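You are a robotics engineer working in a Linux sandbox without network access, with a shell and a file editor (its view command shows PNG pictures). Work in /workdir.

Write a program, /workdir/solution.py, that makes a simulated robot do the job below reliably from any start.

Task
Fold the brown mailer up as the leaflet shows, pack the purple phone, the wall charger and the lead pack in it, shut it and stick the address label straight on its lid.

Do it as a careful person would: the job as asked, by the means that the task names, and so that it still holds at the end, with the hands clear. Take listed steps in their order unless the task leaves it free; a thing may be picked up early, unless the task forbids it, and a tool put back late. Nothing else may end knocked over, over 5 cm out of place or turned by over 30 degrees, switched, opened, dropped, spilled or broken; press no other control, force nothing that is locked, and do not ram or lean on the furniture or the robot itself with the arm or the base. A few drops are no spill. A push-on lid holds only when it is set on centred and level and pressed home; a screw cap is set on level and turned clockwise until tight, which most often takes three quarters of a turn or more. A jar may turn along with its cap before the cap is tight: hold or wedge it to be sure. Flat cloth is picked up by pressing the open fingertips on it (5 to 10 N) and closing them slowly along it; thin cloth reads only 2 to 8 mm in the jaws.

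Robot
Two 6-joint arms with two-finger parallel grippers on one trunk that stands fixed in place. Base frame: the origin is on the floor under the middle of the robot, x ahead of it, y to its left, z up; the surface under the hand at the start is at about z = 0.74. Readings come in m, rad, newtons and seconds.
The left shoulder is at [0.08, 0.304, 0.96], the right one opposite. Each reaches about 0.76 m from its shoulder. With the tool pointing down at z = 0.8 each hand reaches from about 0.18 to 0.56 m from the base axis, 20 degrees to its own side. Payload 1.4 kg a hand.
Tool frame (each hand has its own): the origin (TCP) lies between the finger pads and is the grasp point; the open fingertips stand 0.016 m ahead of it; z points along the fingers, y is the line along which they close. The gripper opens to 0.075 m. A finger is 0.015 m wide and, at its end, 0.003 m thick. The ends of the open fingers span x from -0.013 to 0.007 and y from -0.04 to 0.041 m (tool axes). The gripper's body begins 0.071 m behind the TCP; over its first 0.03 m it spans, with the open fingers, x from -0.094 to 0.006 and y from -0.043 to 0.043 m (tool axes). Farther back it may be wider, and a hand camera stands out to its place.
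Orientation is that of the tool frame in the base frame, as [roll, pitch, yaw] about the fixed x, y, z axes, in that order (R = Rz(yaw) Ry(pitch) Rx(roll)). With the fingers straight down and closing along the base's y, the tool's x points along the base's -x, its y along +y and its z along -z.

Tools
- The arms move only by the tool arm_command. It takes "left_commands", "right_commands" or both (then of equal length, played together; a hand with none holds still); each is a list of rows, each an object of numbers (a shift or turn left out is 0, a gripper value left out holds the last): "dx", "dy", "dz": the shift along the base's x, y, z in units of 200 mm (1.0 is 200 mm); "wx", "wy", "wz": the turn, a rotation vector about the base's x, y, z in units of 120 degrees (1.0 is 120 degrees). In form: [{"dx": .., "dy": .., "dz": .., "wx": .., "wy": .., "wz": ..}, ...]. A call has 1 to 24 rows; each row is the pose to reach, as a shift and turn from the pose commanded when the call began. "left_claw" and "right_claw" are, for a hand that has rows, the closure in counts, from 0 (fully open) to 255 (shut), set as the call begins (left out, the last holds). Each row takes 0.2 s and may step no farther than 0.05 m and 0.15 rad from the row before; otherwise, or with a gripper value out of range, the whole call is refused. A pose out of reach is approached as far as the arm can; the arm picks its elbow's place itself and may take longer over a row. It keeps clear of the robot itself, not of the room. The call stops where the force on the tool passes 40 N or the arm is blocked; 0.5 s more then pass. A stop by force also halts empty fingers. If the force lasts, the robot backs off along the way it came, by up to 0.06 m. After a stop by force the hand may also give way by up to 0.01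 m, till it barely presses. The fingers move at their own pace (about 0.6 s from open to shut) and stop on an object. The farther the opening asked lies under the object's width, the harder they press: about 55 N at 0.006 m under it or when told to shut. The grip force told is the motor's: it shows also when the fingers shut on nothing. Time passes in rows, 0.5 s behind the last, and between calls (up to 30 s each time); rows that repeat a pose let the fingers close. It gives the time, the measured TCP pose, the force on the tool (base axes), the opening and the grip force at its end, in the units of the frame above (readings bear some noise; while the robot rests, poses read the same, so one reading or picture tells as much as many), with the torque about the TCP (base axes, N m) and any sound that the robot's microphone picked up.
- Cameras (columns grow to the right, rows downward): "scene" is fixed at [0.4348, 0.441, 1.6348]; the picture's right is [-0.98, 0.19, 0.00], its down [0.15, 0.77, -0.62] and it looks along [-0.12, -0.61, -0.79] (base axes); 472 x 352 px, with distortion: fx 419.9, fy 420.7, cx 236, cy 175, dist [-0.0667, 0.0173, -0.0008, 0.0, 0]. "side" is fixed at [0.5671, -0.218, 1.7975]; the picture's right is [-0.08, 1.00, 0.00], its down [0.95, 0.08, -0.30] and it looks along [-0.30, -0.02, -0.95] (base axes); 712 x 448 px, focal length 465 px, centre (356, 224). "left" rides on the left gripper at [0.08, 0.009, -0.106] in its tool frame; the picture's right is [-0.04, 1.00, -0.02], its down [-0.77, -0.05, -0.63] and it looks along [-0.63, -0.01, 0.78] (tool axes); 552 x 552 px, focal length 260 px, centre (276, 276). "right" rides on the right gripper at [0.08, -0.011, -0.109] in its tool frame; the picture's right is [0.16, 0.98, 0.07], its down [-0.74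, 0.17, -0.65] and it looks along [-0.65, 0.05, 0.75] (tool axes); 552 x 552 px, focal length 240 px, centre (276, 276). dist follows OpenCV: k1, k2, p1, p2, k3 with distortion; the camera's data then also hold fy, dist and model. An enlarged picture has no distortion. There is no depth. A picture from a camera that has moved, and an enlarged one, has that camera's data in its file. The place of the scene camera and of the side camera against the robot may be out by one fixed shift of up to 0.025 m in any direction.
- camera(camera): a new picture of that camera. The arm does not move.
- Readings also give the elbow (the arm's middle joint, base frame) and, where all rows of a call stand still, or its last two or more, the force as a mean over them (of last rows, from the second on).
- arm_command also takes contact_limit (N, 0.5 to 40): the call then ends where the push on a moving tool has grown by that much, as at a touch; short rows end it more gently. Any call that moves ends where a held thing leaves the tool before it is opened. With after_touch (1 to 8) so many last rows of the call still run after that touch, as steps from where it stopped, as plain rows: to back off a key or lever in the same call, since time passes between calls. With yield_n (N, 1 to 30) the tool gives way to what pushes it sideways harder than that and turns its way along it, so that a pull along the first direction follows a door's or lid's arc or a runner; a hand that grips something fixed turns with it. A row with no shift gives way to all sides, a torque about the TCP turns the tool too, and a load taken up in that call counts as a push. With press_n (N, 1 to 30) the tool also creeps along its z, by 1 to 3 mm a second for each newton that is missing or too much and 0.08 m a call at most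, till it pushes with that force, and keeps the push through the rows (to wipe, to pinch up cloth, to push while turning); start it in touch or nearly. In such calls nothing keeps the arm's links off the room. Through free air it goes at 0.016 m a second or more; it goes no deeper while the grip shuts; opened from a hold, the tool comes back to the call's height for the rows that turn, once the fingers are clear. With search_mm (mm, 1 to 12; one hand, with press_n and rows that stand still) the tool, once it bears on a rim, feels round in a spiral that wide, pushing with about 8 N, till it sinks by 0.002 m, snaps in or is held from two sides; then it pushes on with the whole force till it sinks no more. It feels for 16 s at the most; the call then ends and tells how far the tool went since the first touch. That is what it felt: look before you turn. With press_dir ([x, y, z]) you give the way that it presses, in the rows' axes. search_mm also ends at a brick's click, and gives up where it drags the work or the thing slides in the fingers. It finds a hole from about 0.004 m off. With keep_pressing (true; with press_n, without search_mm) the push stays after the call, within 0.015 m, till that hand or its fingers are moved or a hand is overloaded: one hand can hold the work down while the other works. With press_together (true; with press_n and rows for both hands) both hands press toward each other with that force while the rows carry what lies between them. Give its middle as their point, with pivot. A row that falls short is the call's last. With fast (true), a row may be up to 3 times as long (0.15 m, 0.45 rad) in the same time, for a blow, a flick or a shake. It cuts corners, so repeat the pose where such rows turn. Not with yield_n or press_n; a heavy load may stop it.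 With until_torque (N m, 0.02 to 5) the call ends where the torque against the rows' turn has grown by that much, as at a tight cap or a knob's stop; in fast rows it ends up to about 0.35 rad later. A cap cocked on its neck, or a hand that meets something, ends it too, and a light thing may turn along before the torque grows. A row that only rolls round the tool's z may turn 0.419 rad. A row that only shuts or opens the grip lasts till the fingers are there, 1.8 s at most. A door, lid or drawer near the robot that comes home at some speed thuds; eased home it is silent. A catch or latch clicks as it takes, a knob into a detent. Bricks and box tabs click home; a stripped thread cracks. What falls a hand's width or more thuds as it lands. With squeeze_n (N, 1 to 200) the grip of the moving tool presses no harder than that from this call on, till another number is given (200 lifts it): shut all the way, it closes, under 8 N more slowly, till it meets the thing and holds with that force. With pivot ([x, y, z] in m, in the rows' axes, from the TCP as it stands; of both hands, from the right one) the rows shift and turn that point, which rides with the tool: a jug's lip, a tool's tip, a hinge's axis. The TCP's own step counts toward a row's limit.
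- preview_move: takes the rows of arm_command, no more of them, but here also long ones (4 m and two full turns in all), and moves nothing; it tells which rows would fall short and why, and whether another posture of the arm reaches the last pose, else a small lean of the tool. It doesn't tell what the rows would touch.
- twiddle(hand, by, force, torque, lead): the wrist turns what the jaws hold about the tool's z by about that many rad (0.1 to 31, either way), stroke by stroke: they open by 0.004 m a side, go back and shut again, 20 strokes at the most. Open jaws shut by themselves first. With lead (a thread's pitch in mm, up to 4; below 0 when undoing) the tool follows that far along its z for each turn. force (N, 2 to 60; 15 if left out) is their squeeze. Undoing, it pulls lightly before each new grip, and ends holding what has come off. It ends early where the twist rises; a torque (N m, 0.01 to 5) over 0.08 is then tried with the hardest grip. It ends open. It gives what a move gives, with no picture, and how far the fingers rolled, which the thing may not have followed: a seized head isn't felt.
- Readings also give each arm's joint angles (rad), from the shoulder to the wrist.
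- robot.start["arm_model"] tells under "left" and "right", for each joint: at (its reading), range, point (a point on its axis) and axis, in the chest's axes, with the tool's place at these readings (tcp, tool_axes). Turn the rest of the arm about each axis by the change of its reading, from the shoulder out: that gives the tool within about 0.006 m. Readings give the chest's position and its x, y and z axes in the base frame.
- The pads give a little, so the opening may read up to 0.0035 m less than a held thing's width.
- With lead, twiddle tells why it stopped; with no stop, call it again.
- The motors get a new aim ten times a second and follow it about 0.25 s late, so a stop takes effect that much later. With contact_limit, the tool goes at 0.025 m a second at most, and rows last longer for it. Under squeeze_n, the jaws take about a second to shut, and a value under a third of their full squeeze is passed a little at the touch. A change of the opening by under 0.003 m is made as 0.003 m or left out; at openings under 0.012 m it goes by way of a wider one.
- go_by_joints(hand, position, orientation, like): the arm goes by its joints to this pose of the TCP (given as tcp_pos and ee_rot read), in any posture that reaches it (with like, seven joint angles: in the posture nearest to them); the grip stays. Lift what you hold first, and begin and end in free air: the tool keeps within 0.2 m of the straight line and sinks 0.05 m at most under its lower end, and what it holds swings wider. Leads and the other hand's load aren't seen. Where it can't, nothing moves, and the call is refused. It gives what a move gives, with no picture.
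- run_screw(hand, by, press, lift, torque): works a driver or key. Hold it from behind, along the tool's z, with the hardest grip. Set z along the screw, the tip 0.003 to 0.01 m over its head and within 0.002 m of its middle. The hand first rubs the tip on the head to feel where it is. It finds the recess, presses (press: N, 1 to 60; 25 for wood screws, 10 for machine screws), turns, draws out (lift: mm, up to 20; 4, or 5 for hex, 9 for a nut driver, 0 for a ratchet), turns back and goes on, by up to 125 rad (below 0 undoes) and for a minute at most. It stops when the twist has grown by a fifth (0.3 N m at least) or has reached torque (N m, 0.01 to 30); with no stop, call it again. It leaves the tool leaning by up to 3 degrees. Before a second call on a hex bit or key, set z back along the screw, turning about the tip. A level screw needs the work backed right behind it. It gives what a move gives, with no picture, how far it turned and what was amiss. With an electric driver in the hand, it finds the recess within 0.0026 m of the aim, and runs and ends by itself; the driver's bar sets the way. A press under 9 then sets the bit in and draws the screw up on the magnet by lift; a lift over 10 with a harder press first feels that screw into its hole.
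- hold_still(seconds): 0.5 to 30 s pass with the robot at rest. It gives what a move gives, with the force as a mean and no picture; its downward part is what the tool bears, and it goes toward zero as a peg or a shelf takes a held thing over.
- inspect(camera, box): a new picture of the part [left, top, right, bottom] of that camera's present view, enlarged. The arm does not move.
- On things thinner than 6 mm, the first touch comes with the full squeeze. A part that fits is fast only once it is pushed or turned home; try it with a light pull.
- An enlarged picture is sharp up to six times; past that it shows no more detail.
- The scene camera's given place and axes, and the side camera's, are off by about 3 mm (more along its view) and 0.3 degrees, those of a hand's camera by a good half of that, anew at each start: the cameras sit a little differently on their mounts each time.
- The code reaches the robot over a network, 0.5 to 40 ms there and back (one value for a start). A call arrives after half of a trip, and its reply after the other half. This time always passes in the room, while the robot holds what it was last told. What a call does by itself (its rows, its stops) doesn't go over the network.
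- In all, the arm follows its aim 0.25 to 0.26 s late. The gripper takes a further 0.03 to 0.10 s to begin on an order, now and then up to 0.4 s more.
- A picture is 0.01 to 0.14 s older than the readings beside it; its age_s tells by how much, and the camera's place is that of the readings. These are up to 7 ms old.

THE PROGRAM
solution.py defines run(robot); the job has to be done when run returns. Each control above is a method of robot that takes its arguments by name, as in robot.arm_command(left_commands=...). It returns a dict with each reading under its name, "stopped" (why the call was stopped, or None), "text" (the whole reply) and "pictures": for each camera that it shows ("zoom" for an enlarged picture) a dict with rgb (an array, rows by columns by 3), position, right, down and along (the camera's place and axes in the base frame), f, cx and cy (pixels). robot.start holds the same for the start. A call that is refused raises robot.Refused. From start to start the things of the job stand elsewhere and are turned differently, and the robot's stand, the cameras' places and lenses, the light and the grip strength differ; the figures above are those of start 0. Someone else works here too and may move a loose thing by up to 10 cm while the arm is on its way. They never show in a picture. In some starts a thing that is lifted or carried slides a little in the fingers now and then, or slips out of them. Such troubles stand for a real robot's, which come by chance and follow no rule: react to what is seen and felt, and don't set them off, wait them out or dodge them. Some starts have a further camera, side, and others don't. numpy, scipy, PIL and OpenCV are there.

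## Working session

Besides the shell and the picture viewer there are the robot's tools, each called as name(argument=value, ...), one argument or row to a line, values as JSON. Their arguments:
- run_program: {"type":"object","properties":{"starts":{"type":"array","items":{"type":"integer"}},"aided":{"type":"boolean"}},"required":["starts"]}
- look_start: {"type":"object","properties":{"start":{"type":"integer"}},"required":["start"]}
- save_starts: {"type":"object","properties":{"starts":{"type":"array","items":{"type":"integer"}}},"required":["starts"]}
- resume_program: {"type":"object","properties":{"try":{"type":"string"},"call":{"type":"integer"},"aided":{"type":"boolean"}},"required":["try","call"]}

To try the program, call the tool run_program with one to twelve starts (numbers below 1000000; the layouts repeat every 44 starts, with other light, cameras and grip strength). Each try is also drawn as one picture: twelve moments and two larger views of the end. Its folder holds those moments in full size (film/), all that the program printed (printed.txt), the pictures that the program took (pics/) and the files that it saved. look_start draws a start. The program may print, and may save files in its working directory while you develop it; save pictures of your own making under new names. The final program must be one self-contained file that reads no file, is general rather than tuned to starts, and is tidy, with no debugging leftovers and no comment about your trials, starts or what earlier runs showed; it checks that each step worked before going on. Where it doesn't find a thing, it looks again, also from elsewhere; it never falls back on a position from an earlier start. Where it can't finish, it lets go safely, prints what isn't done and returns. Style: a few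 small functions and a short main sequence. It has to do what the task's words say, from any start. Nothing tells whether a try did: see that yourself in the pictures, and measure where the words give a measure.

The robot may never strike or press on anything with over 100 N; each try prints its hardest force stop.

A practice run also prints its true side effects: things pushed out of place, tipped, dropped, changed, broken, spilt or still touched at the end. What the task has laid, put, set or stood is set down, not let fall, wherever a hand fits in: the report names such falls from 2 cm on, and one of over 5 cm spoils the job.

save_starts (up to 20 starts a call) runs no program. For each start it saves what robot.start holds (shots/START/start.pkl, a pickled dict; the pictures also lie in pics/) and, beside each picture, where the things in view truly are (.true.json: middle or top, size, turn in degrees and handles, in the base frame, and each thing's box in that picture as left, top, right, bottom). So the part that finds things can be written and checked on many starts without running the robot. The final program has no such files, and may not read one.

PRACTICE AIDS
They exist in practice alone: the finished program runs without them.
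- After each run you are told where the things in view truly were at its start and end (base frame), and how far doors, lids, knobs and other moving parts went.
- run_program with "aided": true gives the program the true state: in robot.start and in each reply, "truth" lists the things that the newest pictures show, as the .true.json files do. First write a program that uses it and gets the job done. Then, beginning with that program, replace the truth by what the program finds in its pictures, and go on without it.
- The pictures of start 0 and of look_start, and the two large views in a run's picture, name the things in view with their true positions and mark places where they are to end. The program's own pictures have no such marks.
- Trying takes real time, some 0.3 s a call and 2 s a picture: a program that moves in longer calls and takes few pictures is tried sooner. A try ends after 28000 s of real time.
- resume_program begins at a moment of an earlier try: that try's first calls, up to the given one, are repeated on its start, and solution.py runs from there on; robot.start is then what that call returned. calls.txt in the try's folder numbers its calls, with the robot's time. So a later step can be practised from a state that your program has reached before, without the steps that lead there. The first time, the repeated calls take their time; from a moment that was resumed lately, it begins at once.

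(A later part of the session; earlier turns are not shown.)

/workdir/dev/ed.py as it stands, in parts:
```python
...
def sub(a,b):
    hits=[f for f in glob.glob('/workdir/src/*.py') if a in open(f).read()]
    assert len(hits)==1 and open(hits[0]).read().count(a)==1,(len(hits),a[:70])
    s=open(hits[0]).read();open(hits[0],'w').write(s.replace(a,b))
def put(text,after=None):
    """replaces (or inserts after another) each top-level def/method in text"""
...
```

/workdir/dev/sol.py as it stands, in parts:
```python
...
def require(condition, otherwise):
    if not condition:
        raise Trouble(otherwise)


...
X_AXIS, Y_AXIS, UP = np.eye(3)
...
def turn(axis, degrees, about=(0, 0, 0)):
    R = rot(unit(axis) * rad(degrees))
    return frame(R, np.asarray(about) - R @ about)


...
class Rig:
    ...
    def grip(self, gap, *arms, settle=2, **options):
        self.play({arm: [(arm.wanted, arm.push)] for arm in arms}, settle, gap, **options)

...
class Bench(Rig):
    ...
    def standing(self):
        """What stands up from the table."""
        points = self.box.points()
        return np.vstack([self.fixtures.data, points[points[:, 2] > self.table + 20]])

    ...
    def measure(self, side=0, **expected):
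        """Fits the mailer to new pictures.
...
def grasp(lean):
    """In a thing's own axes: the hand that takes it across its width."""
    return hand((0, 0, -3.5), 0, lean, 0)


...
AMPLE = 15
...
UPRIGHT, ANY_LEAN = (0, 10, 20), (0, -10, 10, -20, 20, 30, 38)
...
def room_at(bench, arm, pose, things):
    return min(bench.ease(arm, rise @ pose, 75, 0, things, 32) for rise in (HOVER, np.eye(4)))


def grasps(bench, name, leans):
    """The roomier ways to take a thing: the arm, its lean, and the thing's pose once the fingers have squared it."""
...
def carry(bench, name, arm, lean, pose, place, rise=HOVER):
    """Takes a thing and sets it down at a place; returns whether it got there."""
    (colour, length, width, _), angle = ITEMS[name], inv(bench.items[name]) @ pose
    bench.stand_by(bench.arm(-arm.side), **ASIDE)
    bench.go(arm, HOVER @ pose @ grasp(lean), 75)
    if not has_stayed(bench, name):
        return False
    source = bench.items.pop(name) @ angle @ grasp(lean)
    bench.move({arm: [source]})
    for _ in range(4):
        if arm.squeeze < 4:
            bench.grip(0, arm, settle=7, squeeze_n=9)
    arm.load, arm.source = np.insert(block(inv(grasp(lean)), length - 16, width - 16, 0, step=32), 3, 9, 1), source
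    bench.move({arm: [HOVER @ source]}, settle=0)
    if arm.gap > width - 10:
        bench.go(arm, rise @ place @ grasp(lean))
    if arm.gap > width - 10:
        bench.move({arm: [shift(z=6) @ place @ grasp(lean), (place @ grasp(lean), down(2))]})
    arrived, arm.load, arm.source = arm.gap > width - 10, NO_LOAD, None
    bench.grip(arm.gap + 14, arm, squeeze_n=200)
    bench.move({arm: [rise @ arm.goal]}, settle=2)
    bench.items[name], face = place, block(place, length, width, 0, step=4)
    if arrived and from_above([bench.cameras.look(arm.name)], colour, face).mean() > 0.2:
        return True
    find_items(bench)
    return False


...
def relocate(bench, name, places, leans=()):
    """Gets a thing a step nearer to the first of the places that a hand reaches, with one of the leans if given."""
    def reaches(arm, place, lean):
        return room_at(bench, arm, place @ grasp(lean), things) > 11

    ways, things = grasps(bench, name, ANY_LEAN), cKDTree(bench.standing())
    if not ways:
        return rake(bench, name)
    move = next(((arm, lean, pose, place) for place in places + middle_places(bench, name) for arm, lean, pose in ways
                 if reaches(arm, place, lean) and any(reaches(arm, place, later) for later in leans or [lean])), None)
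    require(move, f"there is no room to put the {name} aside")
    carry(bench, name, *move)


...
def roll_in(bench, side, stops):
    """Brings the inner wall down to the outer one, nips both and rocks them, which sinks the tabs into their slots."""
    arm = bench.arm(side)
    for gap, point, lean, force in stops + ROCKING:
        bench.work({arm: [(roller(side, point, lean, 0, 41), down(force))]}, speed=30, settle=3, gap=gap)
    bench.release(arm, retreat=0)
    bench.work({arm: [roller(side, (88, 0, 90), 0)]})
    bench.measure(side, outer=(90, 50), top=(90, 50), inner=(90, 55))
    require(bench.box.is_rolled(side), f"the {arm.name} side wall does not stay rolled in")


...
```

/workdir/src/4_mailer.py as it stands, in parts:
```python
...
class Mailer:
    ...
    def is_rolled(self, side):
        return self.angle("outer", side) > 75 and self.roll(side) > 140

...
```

```bash
cd /workdir && ./py - <<'E'
from ed import *
put('''def grasps(bench, name, leans, skews=(0,)):
    """The roomier ways to take a thing: the arm, its lean, and the thing's pose as the fingers are set for it."""
    things = cKDTree(bench.standing())
    ways = [(arm, lean, bench.items[name] @ turn(UP, angle + skew))
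            for lean, arm, skew, angle in product(leans, bench.arms, skews, (0, 180))]
    rooms = [min(room_at(bench, arm, pose @ grasp(lean), things), AMPLE) for arm, lean, pose in ways]
    return [way for way, room in zip(ways, rooms) if room > max(2, max(rooms) - 5)]
''')
sub("""    ways, things = grasps(bench, name, ANY_LEAN), cKDTree(bench.standing())
""","""    things = cKDTree(bench.standing())
    ways = grasps(bench, name, ANY_LEAN) or grasps(bench, name, ANY_LEAN, (14, -14))
""")
sub("bench.grip(0, arm, settle=7, squeeze_n=9)",'bench.grip(0, arm, settle=7, squeeze_n=9 if name == "lead pack" else 18)')
sub("""    bench.measure(side, outer=(90, 50), top=(90, 50), inner=(90, 55))
    require(bench.box.is_rolled(side), f"the {arm.name} side wall does not stay rolled in")
""","""    bench.measure(side, outer=(90, 50), top=(90, 50), inner=(90, 55))
    require(bench.box.angle("outer", side) > 80, f"the {arm.name} side wall does not stay rolled in")
""")
E
./build; sed -n 60,215p src/4_mailer.py; cat dev/dry2.py | head -70
```

```text
        inside = grid(np.arange(-220, 220, 8), np.arange(-120, 290, 8), [MID]).reshape(-1, 3)
        self.points = np.vstack([corners, self.rim, inside[self.covers(inside)]])

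    def covers(self, points):
        return sample(self.mask, 2 * (points[:, :2] - CORNER)) > 0


PANELS = {name: Panel(name) for name in OUTLINES}
CUT = {name: ~np.any([other.covers(beyond * (side, 1, 1)) for other in PANELS.values() for side in (1, -1)], 0)
       for name, panel in PANELS.items() for beyond in [panel.rim + np.cross(panel.along, UP)]}


class Mailer:
    """Where the mailer is believed to be and how it is folded."""

    def __init__(self, pose, angles=None):
        self.pose = pose
        self.angles = np.zeros(len(PARTS)) if angles is None else angles.copy()
        self.latched = []

    def angle(self, panel, side=1):
        return self.angles[part(panel, side)]

    def lid(self):
        """The lid's angle as it would be on an upright back wall."""
        return self.angle("back") + self.angle("lid") - 89

    def roll(self, side):
        """How far the inner wall is folded over against the outer one."""
        return self.angle("top", side) + self.angle("inner", side)

    def is_rolled(self, side):
        return self.angle("outer", side) > 75 and self.roll(side) > 140

    def frame(self, panel, side=1):
        return self.pose @ np.diag([side, 1, 1, 1]) @ fold(panel, *(self.angle(p, side) for p in lineage(panel)))

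    def points(self):
        return np.vstack([apply(self.frame(*p), PANELS[p[0]].points) for p in PARTS])

    def hinge(self, panel, side):
        """A hinge's axis and a point on it."""
        parent, axis, point = HINGES[panel]
        M = self.frame(parent, side)
        return side * M[:3, :3] @ axis, apply(M, (*point, MID))

    def rim(self, panel, side):
        """Points on a panel's rim, each with the directions along it and out from it, and the face's normal."""
        M, shape = self.frame(panel, side), PANELS[panel]
        directions = (shape.along, np.cross(shape.along, UP), np.tile(UP, (len(shape.rim), 1)))
        return np.stack([apply(M, shape.rim), *(d @ M[:3, :3].T for d in directions)], 1)

    def trace(self, eye, points, parts):
        """For rays through points: how far before the point they first meet card, and its normal."""
        lead, normals = np.full(len(points), -np.inf), np.zeros((len(points), 3))
        for panel, side in parts:
            M = self.frame(panel, side)
            origin, rays = apply(inv(M), eye), (points - eye) @ M[:3, :3]
            share = (MID - origin[2]) / (rays[:, 2] + 1e-9)
            here = (1 - share) * norm(rays, axis=1)
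            first = (share > 0) & (here > lead) & PANELS[panel].covers(origin + share[:, None] * rays)
            lead[first], normals[first] = here[first], M[:3, 2]
        return lead, normals

    def edges(self, view, rim, radius, outline=False, parts=PARTS):
        """Which rim points should show as edges, their way across the view, their miss, and how clear they are."""
        points, along, out, normal = np.moveaxis(rim, 1, 0)
        rays = unit(points - view.eye)
        across = unit(np.cross(along, rays))
        across *= np.sign(dot(across, out))[:, None]
        behind, facing = self.trace(view.eye, points + 3 * across, parts)
        bare = np.isinf(behind)
        shown = view.sees(points) & (self.trace(view.eye, points, parts)[0] < 3) & (np.abs(dot(rays, normal)) > 0.1)
        shown &= (np.abs(dot(rays, along)) < 0.95) & ((behind < -8) | (np.abs(dot(facing, normal)) < 0.8))
        shown &= bare | (not outline)
        if not shown.any():
            return shown, across[shown], np.zeros(0), np.zeros(0)
        points = points + MID * np.abs(dot(across, normal))[:, None] * across
        return shown, across[shown], *view.card_edges(points[shown], along[shown], across[shown], bare[shown], radius)

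    def scan(self, views, panel, side):
        """Sets one hinge to the angle at which the cut edges of all that it carries show best."""
        axis, point = self.hinge(panel, side)
        carried = [p for p in PARTS if panel in lineage(p[0]) and part(panel, p[1]) == part(panel, side)]
        others = [p for p in PARTS if p not in carried]
        rim = np.vstack([self.rim(*p)[CUT[p[0]]] for p in carried])
        changes = np.arange(-40, 92 if panel == "lid" else 116, 2.5) - self.angle(panel, side)
        changes -= changes[np.abs(changes).argmin()]
        rim[:, 0] -= point
        rims = np.vstack([rim @ rot(axis * rad(change)).T for change in changes])
        rims[:, 0] += point
        inside = rims[:, 0] - 8 * rims[:, 2]
        votes = np.zeros(len(rims))
        for view in views:
            shown, _, _, clear = self.edges(view, rims, 3, parts=others)
            votes[shown] += clear - 0.3
            votes -= view.sees(inside) * (1 - sample(cv2.dilate(view.card, np.ones((7, 7))), view.project(inside)))
        votes = votes.reshape(len(changes), -1).sum(1) - 1.5 * np.sqrt(np.abs(changes))
        self.angles[part(panel, side)] += changes[votes.argmax()]

    def fit(self, views, radii, leeway, give, outline=False):
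        """Draws pose and hinges onto the edges in the views; returns how many edge points agree, and what share.

        leeway and give tell how far the pose and the hinges may be from what was believed.
        """
        spread = np.r_[leeway[:3], rad(leeway[3:]), rad(give * np.ones(len(PARTS)))[1:], [1.0] * 3 * len(views)]
        moved = np.zeros(len(spread))
        for radius in radii:
            rims = [self.rim(*p) for p in PARTS]
            carried = np.repeat([[h in [part(name, side) for name in lineage(panel)] for h in range(1, len(PARTS))]
                                 for panel, side in PARTS], [len(rim) for rim in rims], 0)
            axes, pivots = np.moveaxis(np.array([self.hinge(*p) for p in PARTS[1:]]), 1, 0)
            rim, found = np.vstack(rims), []
            for view, own in zip(views, np.eye(len(views))):
                shown, across, miss, clear = self.edges(view, rim, radius, outline)
                points = rim[shown, 0]
                hinges = dot(np.cross(axes, points[:, None] - pivots), across[:, None]) * carried[shown]
                found.append(np.c_[across, np.cross(points - self.pose[:3, 3], across), hinges,
                                   np.kron(own, across), miss, clear])
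            found = np.vstack(found)
            slopes, miss, clear = found[:, :-2] * spread, found[:, -2], found[:, -1]
            step = np.zeros(len(spread))
            for scale in radius * np.array([1, 0.5, 0.3, 0.2, 0.2]):
                weighted = slopes.T * clear / (scale ** 2 + (slopes @ step - miss) ** 2) / 6
                step = np.linalg.solve(weighted @ slopes + np.eye(len(step)), weighted @ miss - moved)
            agree = (clear > 0.3) & (np.abs(slopes @ step - miss) < 1.2)
            count = 5 + len(PARTS)
            moved[:count] += step[:count]
            step *= spread
            self.pose = frame(rot(step[3:6]) @ self.pose[:3, :3], self.pose[:3, 3] + step[:3])
            self.angles[1:] += np.degrees(step[6:count])
        return agree.sum(), agree.sum() / max(len(agree), 1)

    def track(self, views, table, guesses):
        """Follows the mailer from guesses at its hinges, or else seeks it nearby; returns the share of edges that agree."""
        random, believed, best = np.random.default_rng(0), self.pose, (0, 0, self.pose, self.angles)
        locked = [side in self.latched and panel in SIDE_WALL or len(self.latched) == 2 and panel in ("front", "back")
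                  for panel, side in PARTS]
        for spread in np.linspace(0, 1, 25):
            x, y, angle = random.normal(0, (50, 50, 12)) * np.sqrt(spread)
            for guess in guesses:
                self.pose, self.angles = shift(x, y) @ believed @ turn(UP, angle), np.where(locked, 90, guess)
                self.fit(views, (30, 20, 12, 7), (20, 20, 0.7, 0.5, 0.5, 8), np.where(locked, 0.3, 10), outline=True)
                for hinge, fast in zip(PARTS, locked):
                    if hinge[0] not in ("base", "top") and not fast:
                        self.scan(views, *hinge)
                count, share = self.fit(views, (6, 4, 2.5, 2), (5, 5, 0.7, 0.5, 0.5, 3), np.where(locked, 0.3, 5))
                if count * share > best[0] and share > 0.3:
                    best = count * share, share, self.pose, self.angles
            if best[1] > 0.5:
                break
        _, share, pose, self.angles = best
        self.pose = shift(*pose[:2, 3], table) @ turn(UP, yaw(pose))
        return share


# kinematic dry run of the built program: ./py dev/dry2.py "steps" starts...
from lay2 import *
import sol,harness,traceback,time,io,contextlib,os
from harness import where
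os.chdir('/tmp');seen={};N=[0,0]
def raised(b):P=b.box.points();return P[P[:,2]>b.table+10]
def warn(kind,val):
    k=kind+' '+where().split('/')[-1]
    seen[k]=min(val,seen.get(k,999))
def play(self,paths,settle=1,gap=None,**o):
    for a in paths:
        if gap is not None:a.gap=48 if o.get("squeeze_n")==9 else max(gap,1)
    n=max(map(len,paths.values()));N[0]+=1;N[1]+=.2*(n+settle)+.5
    for i in sorted({*range(0,n,2),n-1}):
        for a,p in paths.items():
            a.command(*p[min(i,len(p)-1)]);a.q=a.wanted
        (c,r),(d,s)=[a.balls(a.q,a.gap) for a in self.arms];D=norm(c[:,None]-d,axis=2)-r[:,None]-s
        if D.min()<8:warn('HANDS',D.min())
        if min(D[-10:].min(),D[:,-10:].min())<20:warn('ARMS',min(D[-10:].min(),D[:,-10:].min()))
        for a in paths:
            c,r=a.balls(a.aim,a.gap);m=(off_body(c)-r).min()
            if m<16:warn('BEAM'+a.name[0],m)
            c,r=a.balls(a.q,a.gap);m=(self.fixtures.query(c)[0]-r).min()
            if m<2 and 'take_label' not in where():warn('FIX'+a.name[0],m)
            if self.mat is None:
                m=(distance(c,block(FEET[self.st%44]@turn(Y_AXIS,15)@shift(z=160),0,420,320,step=25))-r).min()
                if m<35:warn('LEAF'+a.name[0],m)
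            m=(c[:,2]-r-self.table)[20:38].min()
            if m<4:warn('TABLE'+a.name[0],m)
            if self.items and not any(w in where() for w in('carry','rake')):
                m=(distance(c,np.vstack(self.item_points()))-r).min()
                if m<2:warn('ITEM'+a.name[0],m)
            if self.box and any(w in where() for w in('carry','rake','take_label')) and len(raised(self)):
                m=(distance(c,raised(self))-r).min()
                if m<3:warn('BOX'+a.name[0],m)
    for a in paths:a.aim=a.q
    self.clicks+='click_in' in where()
Rig.play=play;Mailer.track=lambda s,v,t,g:setattr(s,'angles',g[0]) or 1;Cameras.views=lambda *a:[];harness.keep=lambda *a,**k:0
def shuffled(items,st):
    if st<44:return dict(items)
    r=np.random.default_rng(st);return {n:shift(*r.normal(0,5,2))@P@turn(UP,r.normal(0,10)) for n,P in items.items()}
def dry(st,text):
    l=layout(st%44);where_is=shuffled(l['items'],st);seen.clear();N[:]=0,0;ev=[]
    class Rb:start=util.start(st%44)
    b=Bench(Rb());b.st=st;b.needed=np.zeros((0,3));sol.find_mat=lambda *a:(1,l['mat']);sol.find_leaflet=lambda *a:np.vstack([block(FEET[st%44]@turn(Y_AXIS,15)@shift(z=160),0,420,320),block(FEET[st%44]@shift(55),110,450,0)]);sol.find_feeder=sol.find_label=lambda *a:(2,l['label']);sol.locate_blank=lambda b:b.stand_by() or l['box']
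    for a in b.arms:a.mount=shift(*a.points[0])@nudge(np.r_[0,0,0,0,-.012,0])@shift(*-a.points[0])
    sol.sight_blank=lambda C,n,B:inv(l['box'])@C.pose(n);sol.calibrate=lambda C,s,B:(B,np.zeros(len(s)))
    def spot(b,v,n,*a):b.items[n]=where_is[n]=b.items.get(n,where_is[n]);return True
    sol.spot_item=spot;sol.spot_label=lambda b,a,*x,**k:(2,a);sol.from_above=lambda *a:np.ones(1);Cameras.look=lambda *a:0
    def note(n):
        f=ORIG.setdefault(n,getattr(sol,n))
        def g(*a):
            r=f(*a);where_is.update(b.items);ev.append(n[0] if n!='carry' else a[2].name[0].upper());return r
        g.__code__=g.__code__.replace(co_firstlineno=f.__code__.co_firstlineno);setattr(sol,n,g)
    for n in('rake','carry','slide_along'):note(n)
    for k,v in PATCH.items():setattr(sol,k,v)
    t=time.time();err=''
    try:
        for s in text.split(';'):
            name,*args=s.strip().split(' ',1);eval(f"{name}(b,{''.join(args)})",vars(sol),dict(b=b))
    except Trouble as e:
        f=[x for x in traceback.extract_tb(e.__traceback__) if x.lineno>harness.STEP0][-1];err=f'!{str(e)[:42]} @{f.name}{f.lineno-getattr(sol,f.name,fp).__code__.co_firstlineno}'
    except Exception:err=traceback.format_exc().replace('^','').replace('~','')[-250:]
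    b.err=err;print(st,''.join(ev),'; '.join(f'{k} {v:.0f}' for k,v in sorted(seen.items(),key=lambda i:i[1])[:4]),err,flush=True);return b
def quick(b):
    f=f'/tmp/spots{b.st%44}.pkl';b.box=Mailer(layout(b.st%44)['box']);b.table=b.box.pose[2,3];map_room(b);find_items(b)
    if not os.path.exists(f) or os.path.getmtime(f)<os.path.getmtime('/workdir/src/8_planning.py'):plan_spots(b);pickle.dump(b.spots,open(f,'wb'))
    b.spots=pickle.load(open(f,'rb'))
sol.quick=quick;_fp=sol.free_places
def fp(b,n,needed):b.needed=needed;return _fp(b,n,needed)
```

```bash
cd /workdir && ls . src dev && wc -l src/* && cat dev/dry2.py && cat build do
```

```text
.:
build
dev
do
last
old
pics
pics.sh
py
runs
shots
show
solution.py
src
start0
steps
sum

dev:
__pycache__
ang.py
clear.py
clr.py
core.py
dbg.py
dry.py
dry2.py
ed.py
evaltrack.py
fake.py
far.py
feet.pkl
flatfit.py
harness.py
itemeval.py
kin.py
lab.py
lab2.py
labfit.py
lay2.py
layouts.py
mailer.py
main1.py
maps.py
mats.pkl
matview.py
mont.py
optsweep.py
ov.py
pics.py
precal.pkl
precal.py
reach.py
retrack.py
rolls.py
scene.py
see.py
seel.py
shape.py
shotsurvey.py
sol.py
spots.py
steps.py
steps_063.py
util.py
white.py
x1.py
x2.py
xr.py

src:
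1_geometry.py
2_arms.py
3_cameras.py
4_mailer.py
5_survey.py
6_bench.py
7_poses.py
8_planning.py
90_things.py
91_walls.py
92_lid.py
93_main.py
   110 src/1_geometry.py
   320 src/2_arms.py
   138 src/3_cameras.py
   215 src/4_mailer.py
   159 src/5_survey.py
   192 src/6_bench.py
   132 src/7_poses.py
   102 src/8_planning.py
   262 src/90_things.py
   308 src/91_walls.py
   183 src/92_lid.py
    58 src/93_main.py
  2179 total
# kinematic dry run of the built program: ./py dev/dry2.py "steps" starts...
from lay2 import *
import sol,harness,traceback,time,io,contextlib,os
from harness import where
os.chdir('/tmp');seen={};N=[0,0]
def raised(b):P=b.box.points();return P[P[:,2]>b.table+10]
def warn(kind,val):
    k=kind+' '+where().split('/')[-1]
    seen[k]=min(val,seen.get(k,999))
def play(self,paths,settle=1,gap=None,**o):
    for a in paths:
        if gap is not None:a.gap=48 if o.get("squeeze_n")==9 else max(gap,1)
    n=max(map(len,paths.values()));N[0]+=1;N[1]+=.2*(n+settle)+.5
    for i in sorted({*range(0,n,2),n-1}):
        for a,p in paths.items():
            a.command(*p[min(i,len(p)-1)]);a.q=a.wanted
        (c,r),(d,s)=[a.balls(a.q,a.gap) for a in self.arms];D=norm(c[:,None]-d,axis=2)-r[:,None]-s
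        if D.min()<8:warn('HANDS',D.min())
        if min(D[-10:].min(),D[:,-10:].min())<20:warn('ARMS',min(D[-10:].min(),D[:,-10:].min()))
        for a in paths:
            c,r=a.balls(a.aim,a.gap);m=(off_body(c)-r).min()
            if m<16:warn('BEAM'+a.name[0],m)
            c,r=a.balls(a.q,a.gap);m=(self.fixtures.query(c)[0]-r).min()
            if m<2 and 'take_label' not in where():warn('FIX'+a.name[0],m)
            if self.mat is None:
                m=(distance(c,block(FEET[self.st%44]@turn(Y_AXIS,15)@shift(z=160),0,420,320,step=25))-r).min()
                if m<35:warn('LEAF'+a.name[0],m)
            m=(c[:,2]-r-self.table)[20:38].min()
            if m<4:warn('TABLE'+a.name[0],m)
            if self.items and not any(w in where() for w in('carry','rake')):
                m=(distance(c,np.vstack(self.item_points()))-r).min()
                if m<2:warn('ITEM'+a.name[0],m)
            if self.box and any(w in where() for w in('carry','rake','take_label')) and len(raised(self)):
                m=(distance(c,raised(self))-r).min()
                if m<3:warn('BOX'+a.name[0],m)
    for a in paths:a.aim=a.q
    self.clicks+='click_in' in where()
Rig.play=play;Mailer.track=lambda s,v,t,g:setattr(s,'angles',g[0]) or 1;Cameras.views=lambda *a:[];harness.keep=lambda *a,**k:0
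def shuffled(items,st):
    if st<44:return dict(items)
    r=np.random.default_rng(st);return {n:shift(*r.normal(0,5,2))@P@turn(UP,r.normal(0,10)) for n,P in items.items()}
def dry(st,text):
    l=layout(st%44);where_is=shuffled(l['items'],st);seen.clear();N[:]=0,0;ev=[]
    class Rb:start=util.start(st%44)
    b=Bench(Rb());b.st=st;b.needed=np.zeros((0,3));sol.find_mat=lambda *a:(1,l['mat']);sol.find_leaflet=lambda *a:np.vstack([block(FEET[st%44]@turn(Y_AXIS,15)@shift(z=160),0,420,320),block(FEET[st%44]@shift(55),110,450,0)]);sol.find_feeder=sol.find_label=lambda *a:(2,l['label']);sol.locate_blank=lambda b:b.stand_by() or l['box']
    for a in b.arms:a.mount=shift(*a.points[0])@nudge(np.r_[0,0,0,0,-.012,0])@shift(*-a.points[0])
    sol.sight_blank=lambda C,n,B:inv(l['box'])@C.pose(n);sol.calibrate=lambda C,s,B:(B,np.zeros(len(s)))
    def spot(b,v,n,*a):b.items[n]=where_is[n]=b.items.get(n,where_is[n]);return True
    sol.spot_item=spot;sol.spot_label=lambda b,a,*x,**k:(2,a);sol.from_above=lambda *a:np.ones(1);Cameras.look=lambda *a:0
    def note(n):
        f=ORIG.setdefault(n,getattr(sol,n))
        def g(*a):
            r=f(*a);where_is.update(b.items);ev.append(n[0] if n!='carry' else a[2].name[0].upper());return r
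        g.__code__=g.__code__.replace(co_firstlineno=f.__code__.co_firstlineno);setattr(sol,n,g)
    for n in('rake','carry','slide_along'):note(n)
    for k,v in PATCH.items():setattr(sol,k,v)
    t=time.time();err=''
    try:
        for s in text.split(';'):
            name,*args=s.strip().split(' ',1);eval(f"{name}(b,{''.join(args)})",vars(sol),dict(b=b))
    except Trouble as e:
        f=[x for x in traceback.extract_tb(e.__traceback__) if x.lineno>harness.STEP0][-1];err=f'!{str(e)[:42]} @{f.name}{f.lineno-getattr(sol,f.name,fp).__code__.co_firstlineno}'
    except Exception:err=traceback.format_exc().replace('^','').replace('~','')[-250:]
    b.err=err;print(st,''.join(ev),'; '.join(f'{k} {v:.0f}' for k,v in sorted(seen.items(),key=lambda i:i[1])[:4]),err,flush=True);return b
def quick(b):
    f=f'/tmp/spots{b.st%44}.pkl';b.box=Mailer(layout(b.st%44)['box']);b.table=b.box.pose[2,3];map_room(b);find_items(b)
    if not os.path.exists(f) or os.path.getmtime(f)<os.path.getmtime('/workdir/src/8_planning.py'):plan_spots(b);pickle.dump(b.spots,open(f,'wb'))
    b.spots=pickle.load(open(f,'rb'))
sol.quick=quick;_fp=sol.free_places
def fp(b,n,needed):b.needed=needed;return _fp(b,n,needed)
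sol.free_places=fp
FEET=pickle.load(open("/workdir/dev/feet.pkl","rb"));ORIG={};PATCH={}
PREP='calibrate_on_blank;map_room;find_items;plan_spots'
ALL=PREP+';raise_front_wall;raise_back_wall;fold_left_side;fold_right_side;place_for_packing;pack;fold_wings;fold_tuck;shut_lid;stick_label'
if __name__=='__main__':
    text=sys.argv[1].replace('PREP',PREP).replace('ALL',ALL)
    from multiprocessing import Pool
    def one(st):b=dry(st,text);return b.err and draw(st%44,b.box,b.items,b.needed)
    with Pool(2) as p:sheet([i for i in p.map(one,[int(a) for a in sys.argv[2:]] or range(44),1) if len(i)] or [canvas()])
#!/bin/bash
LC_ALL=C; cat /workdir/src/[0-9]*.py > /workdir/dev/sol.py
#!/bin/bash
# usage: ./do "step;step args" [quiet]   builds and makes solution.py a runner of these steps
/workdir/build
cat > /workdir/solution.py <<F
import sys;sys.path.insert(0,'/workdir/dev')
import harness
def run(robot):
    harness.G.cheat=$([ -z "$2" ] && echo False || echo True)
    harness.G.peek="$3".split()
    harness.steps(robot,"""$1""")
F
```

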